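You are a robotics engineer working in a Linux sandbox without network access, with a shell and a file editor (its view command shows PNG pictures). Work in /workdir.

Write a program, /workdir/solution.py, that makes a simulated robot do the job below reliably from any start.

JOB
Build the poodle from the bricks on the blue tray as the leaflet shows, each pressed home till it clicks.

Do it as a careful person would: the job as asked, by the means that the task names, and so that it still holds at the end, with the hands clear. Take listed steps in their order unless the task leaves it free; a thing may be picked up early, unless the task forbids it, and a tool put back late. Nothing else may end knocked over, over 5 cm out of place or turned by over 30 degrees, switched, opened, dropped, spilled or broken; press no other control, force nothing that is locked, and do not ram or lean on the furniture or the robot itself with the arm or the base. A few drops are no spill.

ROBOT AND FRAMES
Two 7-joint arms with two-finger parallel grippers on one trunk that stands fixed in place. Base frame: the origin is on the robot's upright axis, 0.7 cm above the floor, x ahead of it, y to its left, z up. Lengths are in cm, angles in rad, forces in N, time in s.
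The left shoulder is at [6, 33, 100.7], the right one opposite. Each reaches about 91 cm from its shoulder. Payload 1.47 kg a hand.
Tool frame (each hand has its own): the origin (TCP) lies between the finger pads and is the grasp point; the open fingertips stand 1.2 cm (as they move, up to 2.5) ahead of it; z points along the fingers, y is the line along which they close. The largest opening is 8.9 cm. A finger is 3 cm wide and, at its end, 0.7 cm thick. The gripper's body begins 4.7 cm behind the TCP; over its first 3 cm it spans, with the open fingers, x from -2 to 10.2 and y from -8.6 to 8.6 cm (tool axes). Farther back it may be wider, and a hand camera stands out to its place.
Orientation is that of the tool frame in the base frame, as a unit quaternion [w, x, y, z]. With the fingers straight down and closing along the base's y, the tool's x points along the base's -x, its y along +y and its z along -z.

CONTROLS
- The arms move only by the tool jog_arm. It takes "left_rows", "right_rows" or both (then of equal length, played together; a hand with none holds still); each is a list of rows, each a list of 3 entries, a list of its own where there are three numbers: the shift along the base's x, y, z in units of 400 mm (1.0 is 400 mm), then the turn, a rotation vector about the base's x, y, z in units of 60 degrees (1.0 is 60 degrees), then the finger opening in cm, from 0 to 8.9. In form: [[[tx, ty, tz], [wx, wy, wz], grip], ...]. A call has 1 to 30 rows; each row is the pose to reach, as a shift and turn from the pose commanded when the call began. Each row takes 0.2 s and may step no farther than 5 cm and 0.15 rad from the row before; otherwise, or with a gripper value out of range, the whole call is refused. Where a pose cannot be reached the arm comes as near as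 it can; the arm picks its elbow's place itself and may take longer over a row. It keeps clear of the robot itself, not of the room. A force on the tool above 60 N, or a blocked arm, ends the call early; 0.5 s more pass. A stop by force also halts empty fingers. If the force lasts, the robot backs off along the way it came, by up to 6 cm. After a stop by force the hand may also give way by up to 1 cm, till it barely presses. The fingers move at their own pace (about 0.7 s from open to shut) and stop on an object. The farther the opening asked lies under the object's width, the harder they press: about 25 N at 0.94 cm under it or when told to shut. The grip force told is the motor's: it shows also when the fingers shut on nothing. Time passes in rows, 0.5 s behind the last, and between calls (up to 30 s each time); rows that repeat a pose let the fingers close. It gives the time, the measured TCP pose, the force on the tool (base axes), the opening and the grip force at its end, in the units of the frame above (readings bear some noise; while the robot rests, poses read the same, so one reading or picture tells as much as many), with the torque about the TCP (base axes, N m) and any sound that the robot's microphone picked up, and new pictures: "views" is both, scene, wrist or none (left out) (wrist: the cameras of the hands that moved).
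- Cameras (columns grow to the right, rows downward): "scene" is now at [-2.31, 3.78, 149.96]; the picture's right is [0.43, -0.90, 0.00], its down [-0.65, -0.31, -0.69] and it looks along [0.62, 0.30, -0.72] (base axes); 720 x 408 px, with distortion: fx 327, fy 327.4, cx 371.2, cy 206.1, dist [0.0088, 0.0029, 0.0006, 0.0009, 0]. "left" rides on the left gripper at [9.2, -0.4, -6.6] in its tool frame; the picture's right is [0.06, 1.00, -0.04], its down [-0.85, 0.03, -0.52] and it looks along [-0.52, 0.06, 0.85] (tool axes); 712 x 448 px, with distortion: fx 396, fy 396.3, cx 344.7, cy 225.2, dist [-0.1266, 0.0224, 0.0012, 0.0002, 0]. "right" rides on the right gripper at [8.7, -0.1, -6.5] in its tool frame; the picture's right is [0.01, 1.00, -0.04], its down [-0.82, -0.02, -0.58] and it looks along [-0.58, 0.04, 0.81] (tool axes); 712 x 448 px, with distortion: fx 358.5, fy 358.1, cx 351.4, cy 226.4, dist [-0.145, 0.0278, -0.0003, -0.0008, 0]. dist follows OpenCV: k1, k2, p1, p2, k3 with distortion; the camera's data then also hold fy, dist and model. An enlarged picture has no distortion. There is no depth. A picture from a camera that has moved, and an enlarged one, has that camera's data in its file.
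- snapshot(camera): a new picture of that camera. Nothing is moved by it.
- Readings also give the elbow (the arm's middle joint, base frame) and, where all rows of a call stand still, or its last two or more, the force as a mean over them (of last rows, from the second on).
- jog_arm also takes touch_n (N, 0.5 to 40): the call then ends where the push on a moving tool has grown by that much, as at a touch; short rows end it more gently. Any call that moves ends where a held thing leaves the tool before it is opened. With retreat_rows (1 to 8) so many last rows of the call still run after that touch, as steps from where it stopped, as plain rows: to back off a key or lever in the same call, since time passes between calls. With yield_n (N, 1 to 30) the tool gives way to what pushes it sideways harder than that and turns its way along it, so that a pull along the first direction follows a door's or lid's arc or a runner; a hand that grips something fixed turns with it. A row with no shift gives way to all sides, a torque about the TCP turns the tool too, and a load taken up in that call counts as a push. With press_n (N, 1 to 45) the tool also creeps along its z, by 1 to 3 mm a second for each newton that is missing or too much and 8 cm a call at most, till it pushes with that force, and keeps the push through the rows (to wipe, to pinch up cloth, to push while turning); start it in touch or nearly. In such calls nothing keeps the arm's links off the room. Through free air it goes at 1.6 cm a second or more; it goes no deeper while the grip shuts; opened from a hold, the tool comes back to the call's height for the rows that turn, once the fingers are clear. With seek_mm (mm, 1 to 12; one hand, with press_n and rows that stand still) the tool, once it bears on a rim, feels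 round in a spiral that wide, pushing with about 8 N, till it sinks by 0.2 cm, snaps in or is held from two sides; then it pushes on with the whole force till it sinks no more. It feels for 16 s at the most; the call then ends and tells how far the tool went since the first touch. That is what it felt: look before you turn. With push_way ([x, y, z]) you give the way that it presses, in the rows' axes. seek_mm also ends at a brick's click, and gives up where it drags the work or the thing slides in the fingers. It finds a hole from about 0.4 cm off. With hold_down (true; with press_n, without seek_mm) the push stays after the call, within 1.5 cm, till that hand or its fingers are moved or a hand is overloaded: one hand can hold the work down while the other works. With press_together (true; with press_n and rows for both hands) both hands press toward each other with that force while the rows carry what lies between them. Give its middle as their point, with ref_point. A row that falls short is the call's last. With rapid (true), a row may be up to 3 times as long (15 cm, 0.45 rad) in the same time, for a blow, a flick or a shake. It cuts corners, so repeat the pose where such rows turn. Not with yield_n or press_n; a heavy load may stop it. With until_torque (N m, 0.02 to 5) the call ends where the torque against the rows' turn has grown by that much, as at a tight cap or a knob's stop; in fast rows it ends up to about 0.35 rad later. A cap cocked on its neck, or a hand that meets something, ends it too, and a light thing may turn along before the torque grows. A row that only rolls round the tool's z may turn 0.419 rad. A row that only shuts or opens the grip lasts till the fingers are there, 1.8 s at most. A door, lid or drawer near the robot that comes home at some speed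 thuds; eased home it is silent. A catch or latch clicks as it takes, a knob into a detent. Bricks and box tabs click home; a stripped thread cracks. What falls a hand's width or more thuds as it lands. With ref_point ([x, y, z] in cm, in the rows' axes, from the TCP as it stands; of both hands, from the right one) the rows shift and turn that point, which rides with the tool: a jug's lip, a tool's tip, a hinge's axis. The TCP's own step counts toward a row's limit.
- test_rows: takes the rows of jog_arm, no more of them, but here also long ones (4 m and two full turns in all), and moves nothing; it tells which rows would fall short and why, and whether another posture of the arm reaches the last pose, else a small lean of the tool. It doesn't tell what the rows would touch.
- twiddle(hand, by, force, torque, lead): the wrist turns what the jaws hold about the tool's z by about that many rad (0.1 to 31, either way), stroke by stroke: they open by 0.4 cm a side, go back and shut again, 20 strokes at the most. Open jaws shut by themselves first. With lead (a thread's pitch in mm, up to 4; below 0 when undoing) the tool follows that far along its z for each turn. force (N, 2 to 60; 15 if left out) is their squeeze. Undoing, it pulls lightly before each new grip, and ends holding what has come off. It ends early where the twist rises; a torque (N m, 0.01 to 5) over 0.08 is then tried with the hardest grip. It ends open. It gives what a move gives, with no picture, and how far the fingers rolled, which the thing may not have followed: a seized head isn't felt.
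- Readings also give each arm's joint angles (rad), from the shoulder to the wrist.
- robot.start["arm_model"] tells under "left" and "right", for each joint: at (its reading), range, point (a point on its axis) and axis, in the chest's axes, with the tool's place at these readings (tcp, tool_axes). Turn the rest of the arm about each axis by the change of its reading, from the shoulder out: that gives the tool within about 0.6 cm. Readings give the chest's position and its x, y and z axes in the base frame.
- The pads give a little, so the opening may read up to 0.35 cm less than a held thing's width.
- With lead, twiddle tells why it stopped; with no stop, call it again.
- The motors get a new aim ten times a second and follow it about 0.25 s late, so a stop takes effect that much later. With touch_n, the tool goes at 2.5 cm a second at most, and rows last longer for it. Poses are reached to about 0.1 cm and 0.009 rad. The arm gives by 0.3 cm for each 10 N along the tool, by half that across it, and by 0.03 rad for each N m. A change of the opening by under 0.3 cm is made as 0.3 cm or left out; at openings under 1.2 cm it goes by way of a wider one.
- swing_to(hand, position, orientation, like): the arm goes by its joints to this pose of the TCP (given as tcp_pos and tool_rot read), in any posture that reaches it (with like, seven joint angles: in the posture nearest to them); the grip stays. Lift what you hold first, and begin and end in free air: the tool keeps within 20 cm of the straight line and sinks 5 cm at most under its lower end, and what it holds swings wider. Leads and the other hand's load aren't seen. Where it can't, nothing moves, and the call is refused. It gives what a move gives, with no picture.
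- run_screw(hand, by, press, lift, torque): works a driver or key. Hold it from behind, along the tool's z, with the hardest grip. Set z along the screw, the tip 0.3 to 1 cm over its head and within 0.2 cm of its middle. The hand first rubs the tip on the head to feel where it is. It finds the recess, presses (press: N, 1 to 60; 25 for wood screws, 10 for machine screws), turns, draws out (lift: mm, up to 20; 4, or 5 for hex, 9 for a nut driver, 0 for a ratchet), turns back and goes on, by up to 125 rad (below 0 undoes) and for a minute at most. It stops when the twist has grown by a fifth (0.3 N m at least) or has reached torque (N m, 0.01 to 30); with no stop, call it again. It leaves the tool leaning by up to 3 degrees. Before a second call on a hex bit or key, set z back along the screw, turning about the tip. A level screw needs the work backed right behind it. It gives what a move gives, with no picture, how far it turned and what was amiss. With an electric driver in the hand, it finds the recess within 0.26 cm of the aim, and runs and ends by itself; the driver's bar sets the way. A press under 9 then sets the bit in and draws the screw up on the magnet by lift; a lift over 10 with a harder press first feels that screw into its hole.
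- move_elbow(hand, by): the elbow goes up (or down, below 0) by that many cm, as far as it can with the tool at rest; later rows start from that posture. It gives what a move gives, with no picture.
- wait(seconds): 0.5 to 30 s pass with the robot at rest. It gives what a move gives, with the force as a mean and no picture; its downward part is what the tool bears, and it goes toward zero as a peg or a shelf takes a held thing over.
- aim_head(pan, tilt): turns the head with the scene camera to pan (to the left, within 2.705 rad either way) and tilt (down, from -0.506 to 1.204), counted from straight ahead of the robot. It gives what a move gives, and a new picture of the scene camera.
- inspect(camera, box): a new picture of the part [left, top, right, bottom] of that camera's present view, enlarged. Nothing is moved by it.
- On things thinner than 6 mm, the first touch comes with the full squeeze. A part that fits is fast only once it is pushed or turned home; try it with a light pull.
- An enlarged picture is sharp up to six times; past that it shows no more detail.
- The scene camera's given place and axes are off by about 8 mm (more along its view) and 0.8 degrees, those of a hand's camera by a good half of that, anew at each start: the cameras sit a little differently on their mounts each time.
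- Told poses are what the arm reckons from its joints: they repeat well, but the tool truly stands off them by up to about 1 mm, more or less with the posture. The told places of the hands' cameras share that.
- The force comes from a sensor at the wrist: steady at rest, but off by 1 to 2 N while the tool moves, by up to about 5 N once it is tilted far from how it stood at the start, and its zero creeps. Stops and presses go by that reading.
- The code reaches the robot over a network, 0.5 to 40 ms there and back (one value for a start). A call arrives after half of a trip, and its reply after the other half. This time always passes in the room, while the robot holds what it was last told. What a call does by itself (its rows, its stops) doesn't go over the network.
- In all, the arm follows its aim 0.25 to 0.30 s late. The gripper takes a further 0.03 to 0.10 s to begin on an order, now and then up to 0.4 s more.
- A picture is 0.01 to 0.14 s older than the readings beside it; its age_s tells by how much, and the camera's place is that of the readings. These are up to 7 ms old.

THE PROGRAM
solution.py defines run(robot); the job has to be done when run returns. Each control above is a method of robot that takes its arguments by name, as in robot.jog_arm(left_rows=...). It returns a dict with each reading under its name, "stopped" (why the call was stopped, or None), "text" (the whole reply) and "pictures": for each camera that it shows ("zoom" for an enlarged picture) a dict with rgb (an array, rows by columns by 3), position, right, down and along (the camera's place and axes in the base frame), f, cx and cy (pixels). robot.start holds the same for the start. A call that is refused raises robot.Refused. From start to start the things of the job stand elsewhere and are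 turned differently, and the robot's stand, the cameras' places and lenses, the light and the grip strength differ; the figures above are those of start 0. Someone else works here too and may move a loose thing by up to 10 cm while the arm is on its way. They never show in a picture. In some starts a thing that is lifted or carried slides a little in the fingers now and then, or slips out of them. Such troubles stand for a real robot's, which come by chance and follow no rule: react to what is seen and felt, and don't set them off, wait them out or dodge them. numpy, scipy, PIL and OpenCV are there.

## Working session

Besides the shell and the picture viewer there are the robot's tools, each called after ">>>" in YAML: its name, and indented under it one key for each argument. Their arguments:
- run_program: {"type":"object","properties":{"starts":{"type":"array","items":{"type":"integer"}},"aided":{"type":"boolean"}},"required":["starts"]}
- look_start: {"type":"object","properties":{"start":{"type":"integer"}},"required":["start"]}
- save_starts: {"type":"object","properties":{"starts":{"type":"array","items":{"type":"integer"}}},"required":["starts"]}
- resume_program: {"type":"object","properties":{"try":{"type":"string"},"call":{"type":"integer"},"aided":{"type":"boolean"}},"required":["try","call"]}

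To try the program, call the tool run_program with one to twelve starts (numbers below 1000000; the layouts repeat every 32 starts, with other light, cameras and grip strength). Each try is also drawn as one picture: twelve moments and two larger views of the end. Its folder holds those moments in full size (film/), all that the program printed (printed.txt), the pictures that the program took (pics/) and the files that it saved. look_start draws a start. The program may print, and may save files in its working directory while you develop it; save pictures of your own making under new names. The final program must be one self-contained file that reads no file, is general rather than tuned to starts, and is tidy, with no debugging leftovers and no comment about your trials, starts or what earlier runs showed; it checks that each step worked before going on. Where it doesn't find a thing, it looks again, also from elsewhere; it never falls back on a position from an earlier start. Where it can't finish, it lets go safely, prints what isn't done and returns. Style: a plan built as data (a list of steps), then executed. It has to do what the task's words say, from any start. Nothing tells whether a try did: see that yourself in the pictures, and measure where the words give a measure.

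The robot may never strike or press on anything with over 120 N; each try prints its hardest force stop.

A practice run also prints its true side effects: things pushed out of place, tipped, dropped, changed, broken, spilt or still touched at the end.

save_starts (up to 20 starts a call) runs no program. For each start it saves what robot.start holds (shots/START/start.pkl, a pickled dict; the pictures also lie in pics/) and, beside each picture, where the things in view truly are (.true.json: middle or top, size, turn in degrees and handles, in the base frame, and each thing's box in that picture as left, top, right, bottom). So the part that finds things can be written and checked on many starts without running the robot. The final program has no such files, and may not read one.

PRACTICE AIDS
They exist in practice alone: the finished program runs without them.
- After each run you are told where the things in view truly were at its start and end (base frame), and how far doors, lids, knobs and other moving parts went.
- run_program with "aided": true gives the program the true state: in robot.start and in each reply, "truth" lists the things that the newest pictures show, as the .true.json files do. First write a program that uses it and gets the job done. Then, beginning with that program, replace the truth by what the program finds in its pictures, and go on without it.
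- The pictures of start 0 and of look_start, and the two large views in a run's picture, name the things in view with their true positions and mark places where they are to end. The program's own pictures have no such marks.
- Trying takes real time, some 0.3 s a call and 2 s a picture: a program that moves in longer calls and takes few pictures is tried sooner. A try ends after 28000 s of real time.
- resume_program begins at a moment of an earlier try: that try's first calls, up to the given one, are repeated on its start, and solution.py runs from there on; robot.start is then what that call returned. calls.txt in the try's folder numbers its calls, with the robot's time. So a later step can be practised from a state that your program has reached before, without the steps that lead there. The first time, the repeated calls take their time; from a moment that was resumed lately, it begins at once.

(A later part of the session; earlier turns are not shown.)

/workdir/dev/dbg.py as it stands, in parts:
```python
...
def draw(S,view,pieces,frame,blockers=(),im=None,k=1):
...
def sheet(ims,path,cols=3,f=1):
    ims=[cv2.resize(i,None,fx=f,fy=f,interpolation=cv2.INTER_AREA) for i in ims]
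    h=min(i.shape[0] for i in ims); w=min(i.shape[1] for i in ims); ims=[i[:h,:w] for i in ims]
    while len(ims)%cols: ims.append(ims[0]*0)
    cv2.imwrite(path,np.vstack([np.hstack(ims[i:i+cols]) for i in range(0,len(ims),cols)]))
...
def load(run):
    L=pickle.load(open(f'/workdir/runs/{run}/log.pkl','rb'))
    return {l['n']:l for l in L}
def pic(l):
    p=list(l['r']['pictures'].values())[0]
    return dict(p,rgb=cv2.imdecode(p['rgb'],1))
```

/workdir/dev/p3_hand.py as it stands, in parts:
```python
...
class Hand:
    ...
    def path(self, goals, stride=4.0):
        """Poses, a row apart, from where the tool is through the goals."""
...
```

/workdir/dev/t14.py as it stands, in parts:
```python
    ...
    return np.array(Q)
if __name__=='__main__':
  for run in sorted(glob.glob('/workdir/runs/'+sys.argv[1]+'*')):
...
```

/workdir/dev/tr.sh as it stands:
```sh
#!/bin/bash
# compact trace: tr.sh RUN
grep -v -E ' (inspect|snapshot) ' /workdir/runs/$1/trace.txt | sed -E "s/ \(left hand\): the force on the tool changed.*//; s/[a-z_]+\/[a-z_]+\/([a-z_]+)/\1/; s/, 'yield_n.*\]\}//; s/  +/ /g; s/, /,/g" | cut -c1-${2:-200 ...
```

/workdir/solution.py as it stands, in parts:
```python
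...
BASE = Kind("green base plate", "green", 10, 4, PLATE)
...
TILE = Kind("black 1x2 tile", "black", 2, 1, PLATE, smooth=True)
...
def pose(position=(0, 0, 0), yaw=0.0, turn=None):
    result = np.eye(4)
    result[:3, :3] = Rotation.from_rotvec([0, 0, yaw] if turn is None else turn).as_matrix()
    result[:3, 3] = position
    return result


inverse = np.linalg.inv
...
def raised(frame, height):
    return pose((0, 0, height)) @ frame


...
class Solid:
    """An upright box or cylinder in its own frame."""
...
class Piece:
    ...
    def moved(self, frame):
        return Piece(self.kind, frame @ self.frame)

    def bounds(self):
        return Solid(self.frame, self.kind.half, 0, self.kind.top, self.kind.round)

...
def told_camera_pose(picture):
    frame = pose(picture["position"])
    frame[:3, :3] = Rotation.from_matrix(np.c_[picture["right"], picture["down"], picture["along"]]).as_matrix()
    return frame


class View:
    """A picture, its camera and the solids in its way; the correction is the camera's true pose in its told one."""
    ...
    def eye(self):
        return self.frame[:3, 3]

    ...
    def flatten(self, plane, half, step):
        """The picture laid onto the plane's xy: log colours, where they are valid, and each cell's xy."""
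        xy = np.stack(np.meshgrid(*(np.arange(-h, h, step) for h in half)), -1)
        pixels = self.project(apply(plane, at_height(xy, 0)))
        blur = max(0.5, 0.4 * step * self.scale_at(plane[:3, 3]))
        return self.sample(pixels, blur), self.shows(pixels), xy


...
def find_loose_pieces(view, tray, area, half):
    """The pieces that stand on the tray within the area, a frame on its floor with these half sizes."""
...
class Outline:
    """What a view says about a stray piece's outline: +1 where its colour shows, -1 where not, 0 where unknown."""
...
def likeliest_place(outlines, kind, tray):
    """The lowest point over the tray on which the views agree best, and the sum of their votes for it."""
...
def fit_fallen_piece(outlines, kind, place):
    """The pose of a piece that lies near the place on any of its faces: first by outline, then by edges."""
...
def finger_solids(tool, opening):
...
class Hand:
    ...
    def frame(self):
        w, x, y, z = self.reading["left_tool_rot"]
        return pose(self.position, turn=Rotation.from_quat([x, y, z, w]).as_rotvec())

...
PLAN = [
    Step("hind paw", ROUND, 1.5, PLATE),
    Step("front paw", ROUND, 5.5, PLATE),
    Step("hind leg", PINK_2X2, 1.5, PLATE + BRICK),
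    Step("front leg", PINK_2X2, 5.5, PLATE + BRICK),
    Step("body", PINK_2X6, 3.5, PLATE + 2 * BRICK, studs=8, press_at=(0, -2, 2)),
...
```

View /workdir/dev/b.png

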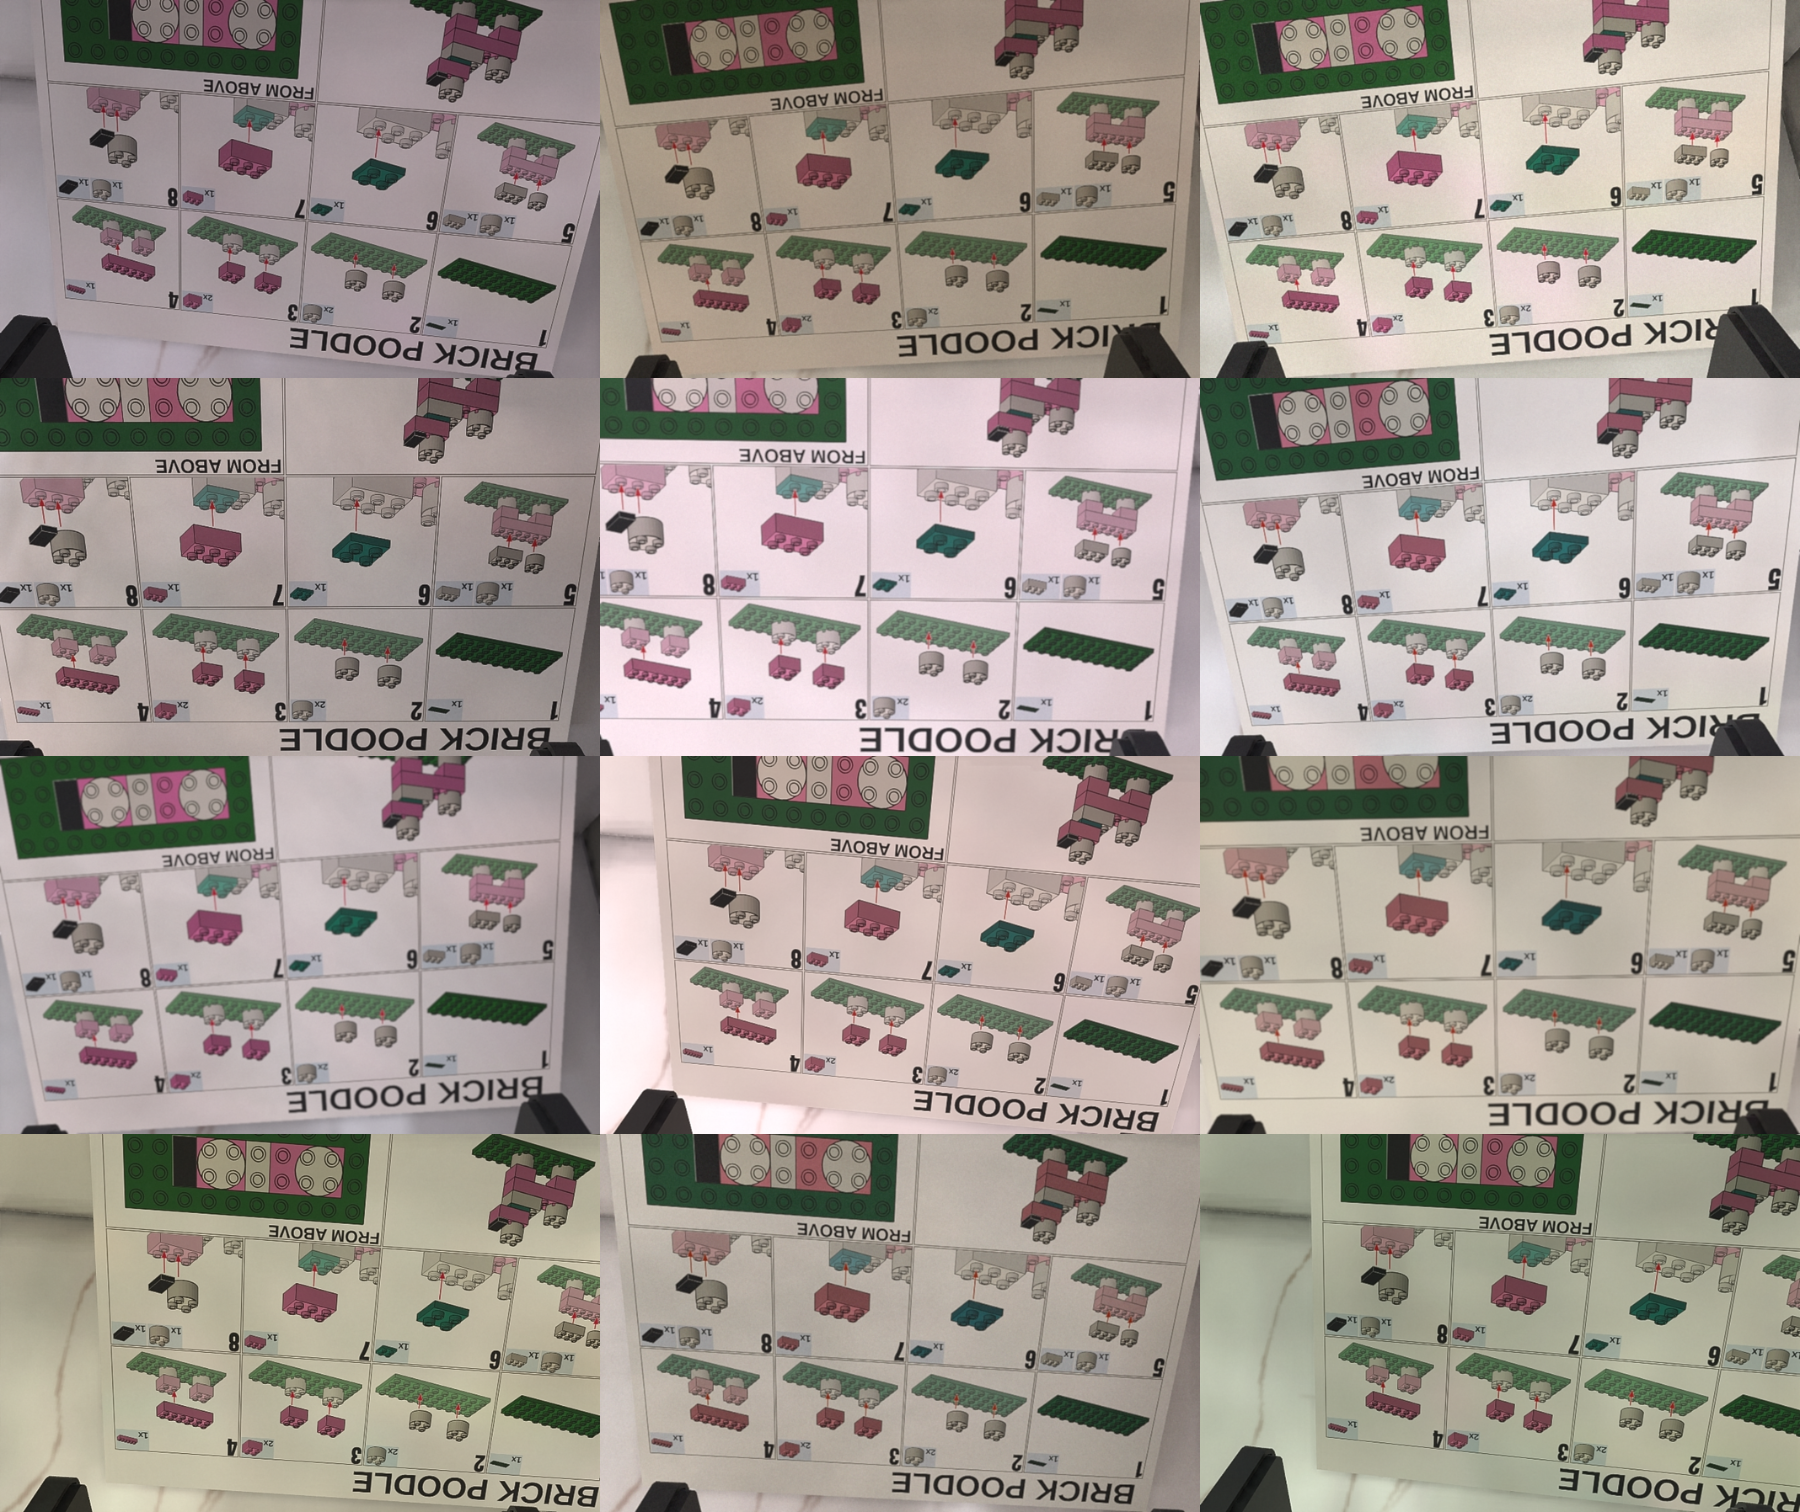

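```bash
cd /workdir; for s in 102 107 113 114; do echo "== $s"; dev/tr.sh 019_start$s 150 | awk '/INJECT nose/,0' | grep -E '^ #|stopped' | grep -v -E 'scan \[\]|# model|elbow|=====' | head -14; done
```

```text
== 102
 # INJECT nose 15 17
 # TROUBLE injected drop
 # coarse black 1x2 tile [42.671,20.173,91.052] 1.2209999561309814
 # close [42.671,20.173,91.652] 0.6330000162124634
 # coarse black 1x2 tile [42.671,20.173,91.052] 1.819000005722046
 # close [42.272,20.19,90.452] 0.8050000071525574
 # TROUBLE no black 1x2 tile is to be seen on the tray
 # coarse black 1x2 tile [42.671,20.173,90.452] 1.2649999856948853
 # close [42.671,20.173,91.652] 0.527999997138977
 # coarse black 1x2 tile [42.671,20.173,91.052] 1.7209999561309814
 # close [42.272,20.19,90.452] 0.8560000061988831
 # TROUBLE no black 1x2 tile is to be seen on the tray
 # coarse black 1x2 tile [42.671,20.173,90.452] 1.4079999923706055
 # close [42.671,20.173,91.652] 0.5860000252723694
== 107
 # INJECT nose 16 20
 # TROUBLE injected drop
 # scan [('black 1x2 tile',[39.4,30.9,89.5])]
 # TROUBLE the black 1x2 tile is no longer where it was
 # scan [('black 1x2 tile',[39.5,30.8,89.5])]
 # TROUBLE the black 1x2 tile is no longer where it was
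 # scan [('black 1x2 tile',[39.4,30.8,89.5])]
 # TROUBLE the black 1x2 tile is no longer where it was
 # scan [('black 1x2 tile',[39.4,30.8,89.5])]
 # scan [('black 1x2 tile',[39.5,30.8,89.5])]
 # grasp [1.56,0.0,-2.8,-8.9,-8.9,89.7] cost 5.46 twist 2.306 over -28.989
424 554.1 close_on {'touch_n': 3} d=[-0.52,0.19,-3.21] g=4.1 p [38.64,31.11,92.46] F [-0.1,0.4,0.5] w 4.08 ["stopped in row 11
 # stopped short by -0.058
 # set down [53.479,23.874,92.7] lean [0.194,-0.033,0.0] twist 1.064 tilt 0.0 0.02 0.0
== 113
 # INJECT nose 9 14
 # TROUBLE injected drop
 # coarse black 1x2 tile [49.062,22.256,91.552] 0.6740000247955322
 # close [49.847,22.102,91.552] 0.7730000019073486
 # coarse black 1x2 tile [49.455,22.179,91.552] 1.3930000066757202
 # close [49.847,22.102,91.552] 0.7490000128746033
 # TROUBLE no black 1x2 tile is to be seen on the tray
 # coarse black 1x2 tile [49.455,22.179,91.552] 0.7590000033378601
 # close [49.847,22.102,91.552] 0.7559999823570251
 # coarse black 1x2 tile [49.455,22.179,91.552] 1.4800000190734863
 # close [49.847,22.102,91.552] 0.7490000128746033
 # TROUBLE no black 1x2 tile is to be seen on the tray
 # coarse black 1x2 tile [49.062,22.256,91.552] 0.7450000047683716
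 # close [49.847,22.102,91.552] 0.722000002861023
== 114
 # INJECT nose 5 13
 # TROUBLE injected drop
 # scan [('black 1x2 tile',[43.6,34.2,91.4])]
 # TROUBLE the black 1x2 tile is no longer where it was
 # scan [('black 1x2 tile',[43.7,34.4,91.3])]
 # TROUBLE the black 1x2 tile is no longer where it was
 # scan [('black 1x2 tile',[43.7,34.4,91.3])]
 # TROUBLE the black 1x2 tile is no longer where it was
 # scan [('black 1x2 tile',[43.7,34.4,91.3])]
 # TROUBLE the black 1x2 tile is no longer where it was
 # coarse black 1x2 tile [43.552,34.319,91.742] 3.7880001068115234
 # close [43.153,34.344,92.342] 1.1480000019073486
 # coarse black 1x2 tile [43.153,34.344,92.342] 4.7779998779296875
 # close [43.153,34.344,92.342] 1.062000036239624
```

```bash
cd /workdir; for s in 109 111; do echo "== $s"; dev/tr.sh 019_start$s 150 | awk '/INJECT nose/,0' | grep -E '^ #|heard' | grep -v -E 'scan \[\]|# model|elbow|=====' | head -22; done; for s in 102 106 107 109 111 113 114; do grep -n -E 'inspect' runs/019_start$s/trace.txt | tail -3 | cut -c1-70 | tr '\n' '|'; echo; done
```

```text
== 109
 # INJECT nose 8 17
394 574.9 put_on d=[0.0,0.0,0.0] g=8.9 p [37.48,41.62,109.29] F [1.3,-0.5,-0.5] w 8.89 ['heard: thud']
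 # TROUBLE injected drop
 # scan [('black 1x2 tile',[36.5,40.0,91.0])]
 # scan [('black 1x2 tile',[36.5,40.0,90.9])]
 # grasp [0.0,0.0,-2.56,0.0,0.0,90.0] cost 0.096 twist 1.832 over -34.239
 # above [0.0,-0.04,-0.01,-0.1,0.0,0.1] 1.0
 # stopped short by -0.102
 # held [-0.01,-0.0,-2.64,0.1,0.3,89.7] change [0.0,-0.03,0.01,-0.1,0.0,0.1] 0.733
 # held [-0.01,-0.0,-2.64,0.1,0.3,89.7] change [-0.0,-0.0,0.0,-0.0,-0.0,-0.0] 1.0
 # touch [-0.056,0.011,0.336]
 # pressed [-0.046,-0.009,0.296]
 # seated [-0.03,-0.05,0.3,0.0,-0.0,-0.0] 1.0 0.309
 # tamped [-0.026,-0.034,0.366] {'click': 0}
 # seated [-0.02,-0.02,0.28,-0.0,0.0,-0.1] 1.0 0.286
434 629.2 push_down {'press_n': 20 d=[-0.19,0.04,0.0] g=0.0 p [42.2,24.53,105.26] F [3.1,-2.0,18.8] w 0.0 ['heard: pop']
 # tamped [0.029,-0.04,0.275] {'click': 0,'pop': 1}
 # seated [-0.02,-0.07,0.25,0.0,-0.0,-0.0] 1.0 0.262
 # TROUBLE the piece does not go home
 # coarse black 1x2 tile [43.081,25.32,102.782] 1.496000051498413
 # close [41.886,25.212,102.782] 1.600000023841858
 # fallen [41.945,25.4,102.387] tilt 12.914 0.489 219
== 111
 # INJECT nose 7 16
372 510.0 put_on d=[0.0,0.0,0.0] g=8.9 p [40.51,40.27,107.74] F [0.2,0.1,0.2] w 8.88 ['heard: thud']
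 # TROUBLE injected drop
 # scan [('black 1x2 tile',[40.8,37.8,89.5])]
 # scan [('black 1x2 tile',[40.8,37.8,89.5])]
 # grasp [-0.14,0.0,-2.95,12.6,12.6,89.4] cost 3.276 twist 2.59 over -39.268
 # above [0.01,-0.1,-0.04,-0.1,-0.0,-0.0] 0.954
 # stopped short by -0.168
 # held [-0.09,-0.0,-2.96,13.1,12.6,89.1] change [-0.0,-0.11,0.02,-0.0,-0.3,-0.1] 0.756
 # held [-0.09,-0.0,-2.96,13.1,12.6,89.1] change [0.0,0.0,0.0,0.0,0.0,0.0] 0
 # TROUBLE the piece does not sit in the fingers as it should
 # set down [56.375,29.657,92.411] lean [-0.231,0.168,0.0] twist 0.487 tilt 0.0 0.02 0.0
 # scan [('black 1x2 tile',[56.1,29.0,89.5])]
 # scan [('black 1x2 tile',[56.0,29.0,89.4])]
 # grasp [0.0,0.0,-2.56,0.0,0.0,90.0] cost 0.082 twist 0.483 over -18.13
 # above [-0.01,-0.04,0.05,0.2,-0.0,0.0] 1.0
 # stopped short by -0.098
 # held [0.06,-0.0,-2.65,-0.3,-0.4,90.1] change [-0.0,-0.02,0.0,-0.0,-0.2,-0.3] 0.911
 # held [0.06,-0.0,-2.65,-0.3,-0.4,90.1] change [0.0,-0.0,0.0,-0.0,0.0,0.0] 1.0
 # touch [0.001,0.004,0.339]
 # pressed [-0.009,0.024,0.339]
 # lifted False [45.36,26.69,89.53,-0.1,-0.1,-78.8] 0.859
1175:808 None find_fallen/look_round/look inspect   |1177:810 None find_fallen/look_round/look inspect   |1186:817 None look_at_model/look/look inspect   |
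1092:751 None find_fallen/look_round/look inspect   |1094:753 None find_fallen/look_round/look inspect   |1103:760 None look_at_model/look/look inspect   |
999:656 None find_fallen/look_round/look inspect   |1001:658 None find_fallen/look_round/look inspect   |1010:665 None look_at_model/look/look inspect   |
1050:705 None look_at_model/look/look inspect   |1052:706 None press_home/look_at_seat/look inspect   |1060:712 None look_at_model/look/look inspect   |
1094:730 None find_fallen/look_round/look inspect   |1103:735 None lifts_model/look/look inspect   |1114:744 None look_at_model/look/look inspect   |
1150:797 None find_fallen/look_round/look inspect   |1152:799 None find_fallen/look_round/look inspect   |1161:806 None look_at_model/look/look inspect   |
986:652 None survey/scan/look inspect   |989:654 None look_closely/scan/look inspect   |997:660 None look_at_model/look/look inspect   |
```

```bash
cd /workdir; cat dev/dbg.py; cat > dev/t15.py <<'E'
import sys; sys.path.insert(0,'/workdir/dev')
from dbg import *
ims=[]
for s,who in ((102,'find_fallen/look_round'),(107,'find_fallen/look_round'),(113,'find_fallen/look_round'),(114,'find_fallen/look_round'),(109,'look_closely|pick_up'),(111,'look_closely|pick_up')):
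    r=f'019_start{s}'; M=load(r)
    L=open(f'/workdir/runs/{r}/trace.txt').read().split('INJECT nose')[1].split('\n')
    import re
    ns=[int(l.split()[0]) for l in L if ' inspect' in l and re.search(who,l)][:4]
    print(s,ns)
    ims+=[pic(M[n])['rgb'][:,:,::-1] for n in (ns+ns)[:4]]
sheet(ims,'/workdir/dev/b.png',4,0.6)
E
python3 dev/t15.py
```

```text
import cv2,numpy as np
def draw(S,view,pieces,frame,blockers=(),im=None,k=1):
    if im is None:
        im=np.clip(np.exp(view.log)-10,0,255).astype(np.uint8)[:,:,::-1].copy(); im=cv2.resize(im,None,fx=k,fy=k)
    e=S.visible_edges(view,pieces,frame)
    if len(e)==0: return im
    px,n,sh,cl,sc=S.match_edges(view,e,frame,0.04)
    for p,s,c in zip(px,sh,cl):
        ok=abs(s)<max(1,0.02*sc) and c>0.1
        cv2.circle(im,tuple(np.round(((p+.5)*k-.5)*16).astype(int)),16,(0,255,255) if ok else (0,0,255),-1,cv2.LINE_AA,4)
    return im
def sheet(ims,path,cols=3,f=1):
    ims=[cv2.resize(i,None,fx=f,fy=f,interpolation=cv2.INTER_AREA) for i in ims]
    h=min(i.shape[0] for i in ims); w=min(i.shape[1] for i in ims); ims=[i[:h,:w] for i in ims]
    while len(ims)%cols: ims.append(ims[0]*0)
    cv2.imwrite(path,np.vstack([np.hstack(ims[i:i+cols]) for i in range(0,len(ims),cols)]))
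import pickle
def load(run):
    L=pickle.load(open(f'/workdir/runs/{run}/log.pkl','rb'))
    return {l['n']:l for l in L}
def pic(l):
    p=list(l['r']['pictures'].values())[0]
    return dict(p,rgb=cv2.imdecode(p['rgb'],1))
102 [487, 489, 491, 494]
107 [591, 593, 595, 598]
113 [487, 489, 491, 493]
114 [606, 608, 610, 612]
109 [404, 406, 492, 494]
111 [388, 391, 418, 420]
```

View /workdir/dev/b.png

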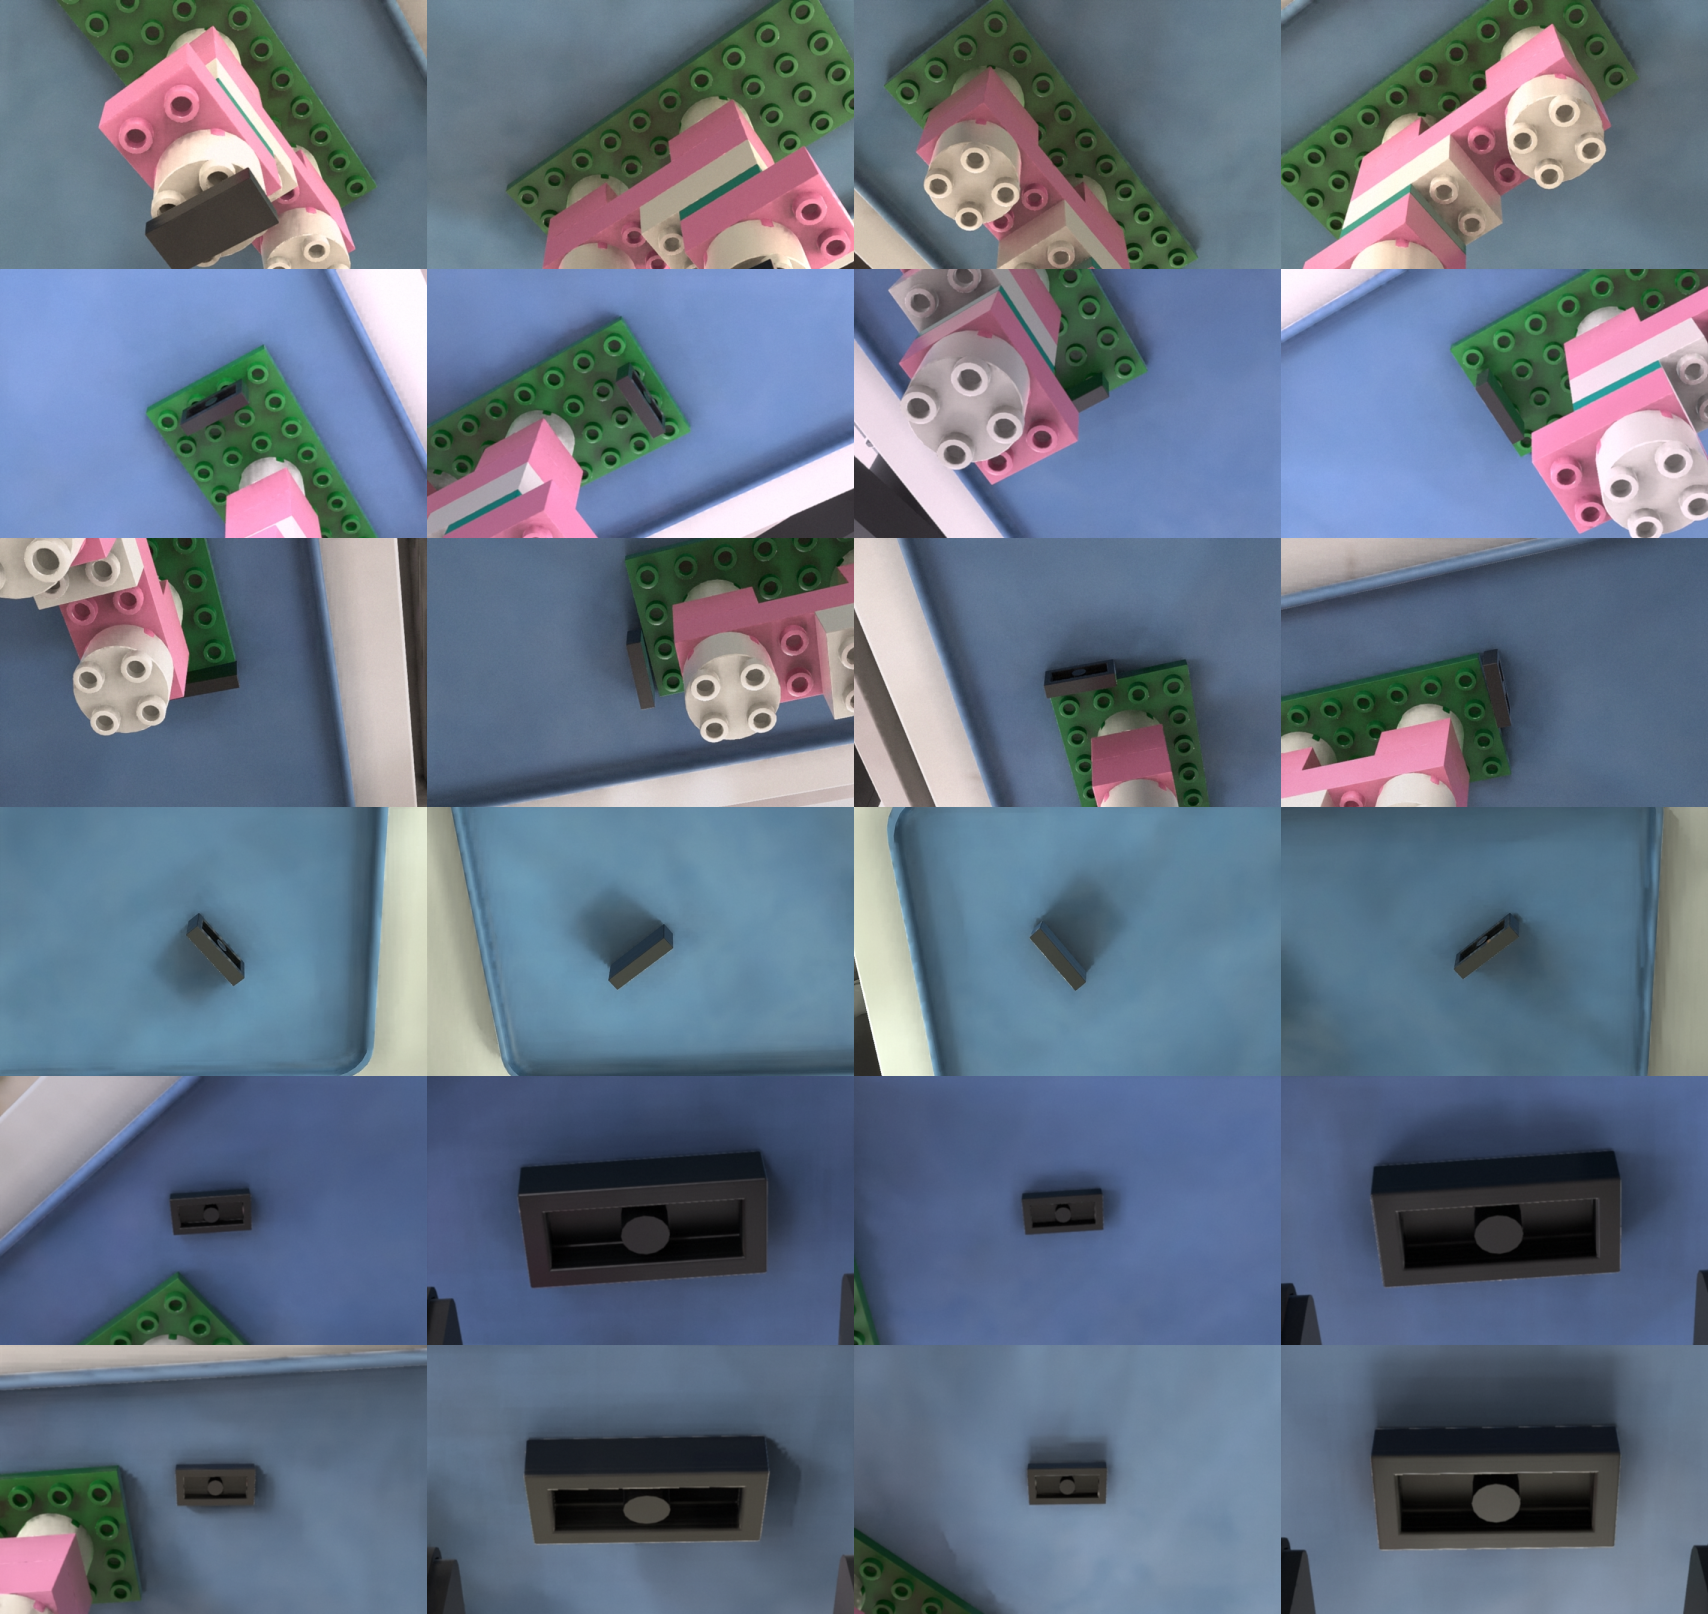

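```bash
cd /workdir; cat dev/t10.py; cat dev/t13.py | head -50; nproc; free -g | head -2
```

```text
# replays all 'scan' pictures of the given runs through find_loose_pieces; lists tints and differences from the trace
import sys,re; sys.path.insert(0,'/workdir/dev'); sys.path.insert(0,'/workdir')
from dbg import *
from solution import *
import solution
from collections import defaultdict
np.set_printoptions(suppress=True,linewidth=150,precision=2)
def frame(r):
    w,x,y,z=r['left_tool_rot']; return pose(r['left_tcp_pos'],turn=Rotation.from_quat([x,y,z,w]).as_rotvec())
def P6(v): return pose(v[:3],turn=np.radians(v[3:]))
T=defaultdict(list); SUP=defaultdict(list)
for run in sys.argv[1:]:
    M=load(run); st=M[0]['r']; mount=inverse(frame(st))@told_camera_pose(st['pictures']['left'])
    for line in open(f'/workdir/runs/{run}/trace.txt'):
        if line[0].isdigit(): n=int(line.split()[0]); continue
        v=re.findall(r'\[[^\]]*\]',line)
        if '# calib' in line: c=eval(v[0]); corr=pose(c[:3],turn=c[3:6])
        if '# tray [' in line: tray=Solid(P6(eval(v[0])),np.array(eval(v[1])),-50,50)
        if '# scan' in line and 'look_closely' in M[n]['who']:
            old=eval(line.split('scan')[1]); view=View(pic(M[n]),corr); tool=view.told@inverse(mount)
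            p=apply(tool,(0,0,14)); area=pose((*p[:2],tray.frame[2,3]))
            f=find_loose_pieces(view,tray,area,np.array([9,9]),finger_solids(tool,6))
            if len(f)<len(old) or not old: print(run,n,old,[q.kind.name for q in f])
            flat,valid,xy=view.flatten(area,(8,8),.1); tc=np.median(flat[valid&(tray.distance(apply(area,at_height(xy,0)))<0)],0)
            for q in f:
                SUP[q.kind.colour].append(measure(view,q,ON_TRAY,finger_solids(tool,6)).support)
                if not q.kind.smooth:
                    xy,s,c=find_studs(view,q.frame@pose((0,0,q.kind.top)),q.kind.half+.3,.45); T[q.kind.colour]+=list(np.c_[tint_of(c-tc),s])
for k,v in T.items(): print(k,len(v),np.percentile(v,[0,2,50,98,100],axis=0).T.tolist().__repr__()[:0],*np.percentile(v,[0,2,50,98,100],axis=0).T)
for k,v in SUP.items(): print(k,np.percentile(v,[0,5,50]))
import sys,pickle,time; sys.path[:0]=['/workdir','/workdir/dev']
from solution import *
import solution as S
np.set_printoptions(precision=2,suppress=True,linewidth=200)
c=pickle.load(open('/workdir/runs/015_start32/cases.pkl','rb'))[0]
st=pickle.load(open('/workdir/shots/0/start.pkl','rb'))
K={k.name:k for k in (ROUND,PINK_2X2,PINK_2X3,PINK_2X6,WHITE_2X3,TEAL_2X2,TILE)}
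class Done(Exception): pass
out=[]
S.say=lambda *a: out.append(' '.join(str(np.round(x,2)) if not isinstance(x,str) else x for x in a))
def make():
    b=Builder.__new__(Builder); h=b.hand=Hand.__new__(Hand); h.chain=Chain(st); h.reading=dict(st); h.mount=c['mount']
    h.commanded=h.frame
    b.tray=Solid(c['tray'][0],c['tray'][1],-.1,.8); b.base=c['base']; b.built=[Piece(BASE,np.eye(4))]+[Piece(s.kind,s.seat) for s in PLAN[:c['n']]]
    b.loose=[Piece(K[n],f) for n,f in c['loose']]
    def approach(g):
        q=h.angles
        for p in b.route([g.tool]): q=h.chain.follow(q,p)
        x,y,z,w=Rotation.from_matrix(g.tool[:3,:3]).as_quat()
        h.reading.update({'left_joint angles':q,'left_tcp_pos':g.tool[:3,3],'left_tool_rot':[w,x,y,z],'left_gripper_width':g.width}); h.commanded=h.frame
        b.held=g.held; m=g.held.middle
        S.say('w',g.width,'lean',np.linalg.norm(lean_of(g.tool)),'shift',-m[0],'depth',fingertip(g.width)-m[2],'cost',g.cost,'|')
    b.approach=approach; b.close_on=lambda g:0; b.lifts_model=lambda:False
    def travel(*a,**k): raise Done
    b.travel=travel
    return b
b=make(); print(c['n'],[apply(inverse(b.tray.frame),p.position)[:2].round() .tolist() for p in b.loose])
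free=max((apply(b.tray.frame,(x,y,0)) for x in range(-14,15,2) for y in range(-6,7,2)),key=lambda p:clearance(p,b.obstacles(Piece(TILE,pose(p))))); print(free)
for kind in (ROUND,PINK_2X3,PINK_2X6,TEAL_2X2,TILE):
    for nm,face in (('base',(0,0,0)),('top',(np.pi,0,0)),('side',(np.pi/2,0,0)),('end',(0,np.pi/2,0))):
        if nm=='end' and kind.columns==kind.rows: continue
        b=make(); p=Piece(kind,pose(yaw=.4)@pose(turn=face)); at=free if nm!='base' else apply(b.base,(5,0.3,1.0))
        p=p.moved(pose(at-at_height(p.middle[:2],p.hull[:,2].min()))); t0=time.process_time(); out.clear()
        try: b.make_room(p)
        except Done: pass
        except Trouble as t: out.append(str(t))
        print(kind.name[:9],nm,*out,'%.0fs'%(time.process_time()-t0),flush=True)
2
               total        used        free      shared  buff/cache   available
Mem:               3           0           2           0           1           3
```

```bash
cd /workdir; cat > dev/t16.py <<'E'
# tile face evenness in scans
import sys,re,glob,os; sys.path.insert(0,'/workdir/dev'); sys.path.insert(0,'/workdir')
from dbg import *
from solution import *
np.set_printoptions(suppress=True,linewidth=150,precision=3)
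def P6(v): return pose(v[:3],turn=np.radians(v[3:]))
for path in sorted(sum((glob.glob(f'/workdir/runs/{a}_*') for a in sys.argv[1:]),[])):
    run=os.path.basename(path); M=load(run); out=[]; inj=''
    for line in open(path+'/trace.txt'):
        if line[0].isdigit(): n=int(line.split()[0]); continue
        v=re.findall(r'\[[^\]]*\]',line)
        if '# calib' in line: c=eval(v[0]); corr=pose(c[:3],turn=c[3:6])
        if 'INJECT nose' in line: out.append('|')
        if '# tray [' in line: tray=Solid(P6(eval(v[0])),np.array(eval(v[1])),-50,50)
        if '# scan' in line and 'tile' in line and len(out)<9:
            p=[q for k,q in eval(line.split('scan')[1]) if 'tile' in k][0]; view=View(pic(M[n]),corr)
            f=[q for q in find_loose_pieces(view,tray,pose((*p[:2],tray.frame[2,3])),np.array([8,8])) if q.kind==TILE]
            if not f: out.append('none'); continue
            face=view.flatten(raised(f[0].frame,TILE.top),TILE.half-0.2,0.1)[0].mean(2)
            out.append(('c' if 'closely' in M[n]['who'] else '')+'%.2f'%face.std())
    print(run[2:],*out,flush=True)
E
python3 dev/t16.py 014 018 019 2>&1 | tail -40
```

```text
4_start1 0.02 c0.02
4_start10 0.02 c0.03
4_start11 0.02 c0.01
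4_start14 0.02 0.01 c0.01 c0.01
4_start15 0.01 0.01
4_start16 0.01 c0.02
4_start17 0.02 c0.02
4_start18 0.02 c0.02
4_start5 0.01 0.01 0.01
4_start6 0.02 c0.02
4_start7 0.02 c0.03
4_start8 0.01 c0.01 c0.02
8_start50 0.01 c0.01
8_start64 0.03 c0.02
8_start65 0.02 c0.04 c0.02
8_start66 0.03 c0.02
8_start67 0.02 0.02 c0.05
8_start68 0.02 0.02 c0.01 c0.01
8_start69 0.01 0.02 c0.02
8_start70 0.01 c0.01
8_start71 0.02 c0.02
8_start72 0.02 c0.02
8_start73 0.02 0.02 c0.01
8_start74 0.02 0.02 c0.02
9_start100 0.01 0.02 0.01 0.02 0.01 0.02 0.02 0.01 c0.01 |
9_start102 0.02 0.02 0.02 0.02 c0.02 |
9_start104 0.02 0.02 0.02 0.02 0.02 c0.02 | 0.02 c0.02
9_start106 0.02 0.02 0.02 c0.02 |
9_start107 0.02 0.01 0.01 0.02 c0.02 | 0.23 0.23 0.22
9_start108 0.02 0.02 0.02 0.01 0.01 0.01 0.01 0.01 c0.02 |
9_start109 0.02 0.02 0.02 0.01 c0.02 | 0.23 c0.30 0.26
9_start110 0.02 0.01 0.01 0.01 0.01 0.01 0.01 0.01
9_start111 0.01 0.01 0.01 c0.01 | none c0.35 0.30 c0.40
9_start112 0.01 0.01 0.01 c0.02 | 0.01 c0.01
9_start113 0.02 0.02 0.02 c0.03 |
9_start114 0.01 0.01 0.01 0.01 0.01 c0.02 | 0.51 0.22
```

```bash
cd /workdir; cat dev/ed.py; cat > dev/t17.py <<'E'
# replays the close stage of find_fallen
import sys,re,glob,os; sys.path.insert(0,'/workdir/dev'); sys.path.insert(0,'/workdir')
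from dbg import *
from solution import *
import solution as S
np.set_printoptions(suppress=True,linewidth=150,precision=2)
def frame(r):
    w,x,y,z=r['left_tool_rot']; return pose(r['left_tcp_pos'],turn=Rotation.from_quat([x,y,z,w]).as_rotvec())
def P6(v): return pose(v[:3],turn=np.radians(v[3:]))
def cases(run,part='nose'):
    M=load(run); st=M[0]['r']; mount=inverse(frame(st))@told_camera_pose(st['pictures']['left']); on=False; views=[]
    k=[s.part for s in PLAN].index(part)
    for line in open(f'/workdir/runs/{run}/trace.txt'):
        if line[0].isdigit():
            n=int(line.split()[0])
            if on and ' inspect' in line and ('look_round' in line or 'survey' in line):
                v=View(pic(M[n]),corr,[p.bounds() for p in known] if 'survey' in line else []); v.blockers+=finger_solids(v.told@inverse(mount),8.9); views.append(v)
            continue
        v=re.findall(r'\[[^\]]*\]',line)
        if '# calib' in line: c=eval(v[0]); corr=pose(c[:3],turn=c[3:6])
        if 'INJECT '+part in line: on=True
        if '# tray [' in line: tray=Solid(P6(eval(v[0])),np.array(eval(v[1])),-.1,.8)
        if '# model' in line: base=P6(eval(v[0])); known=[p.moved(base) for p in [Piece(BASE,np.eye(4))]+[Piece(s.kind,s.seat) for s in PLAN[:k]]]; views=[]
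        if on and '# close' in line: yield views[:-4],views[-4:],tray,known
if __name__=='__main__':
  ims=[]
  for run in sys.argv[1:]:
    far,near,tray,known=next(cases(run))
    A=[Outline(v,TILE,tray,known) for v in far]; B=[Outline(v,TILE,tray,known) for v in near]
    print(run,'coarse',*likeliest_place(A,TILE,tray)); place,votes=likeliest_place(B,TILE,tray); print('  close',place,votes)
    fit=fit_fallen_piece(B,TILE,place); p=Piece(TILE,fit.frame); print('  ',p.middle,'z',p.frame[:3,2],fit.support,fit.edges)
    for o in B:
        im=draw(S,o.view,[Piece(TILE,np.eye(4))],fit.frame); m=cv2.resize(o.votes,im.shape[1::-1],interpolation=0)
        im[...,2]=np.where(m>0,np.minimum(im[...,2].astype(int)+70,255),im[...,2]); ims.append(im)
  sheet(ims,'/workdir/dev/b.png',4,0.65)
E
python3 dev/t17.py 019_start102 019_start107 019_start113 019_start114
```

```text
class F:
    def __init__(s,p): s.p='/workdir/dev/'+p; s.s=open(s.p).read()
    def rep(s,a,b,n=None):
        assert a in s.s,a
        assert n is None or s.s.count(a)==n,(a,s.s.count(a))
        s.s=s.s.replace(a,b); return s
    def between(s,a,b,new):
        i=s.s.index(a); j=s.s.index(b,i) if b else len(s.s); s.s=s.s[:i]+new+s.s[j:]; return s
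    def save(s): open(s.p,'w').write(s.s)
019_start102 coarse [42.27 20.2  90.45] 1.2111858
  close [42.67 20.18 91.65] 0.6345291
   [42.36 19.88 92.94] z [ 0.25 -0.16  0.96] 0.48314606741573035 89
019_start107 coarse [41.62 17.19 91.68] 0.43625206
  close [41.62 17.19 91.68] 0.9967035
   [41.78 17.2  91.96] z [-0.13 -0.95  0.28] 0.45104895104895104 286
019_start113 coarse [49.06 22.25 91.55] 0.69374764
  close [49.84 22.1  91.55] 0.77452946
   [49.53 22.04 91.31] z [ 0.22  0.98 -0.  ] 0.6711409395973155 298
019_start114 coarse [43.56 34.32 91.74] 3.8062527
  close [43.16 34.35 92.34] 1.1498001
   [43.32 34.16 92.17] z [0.83 0.56 0.01] 0.715625 320
```

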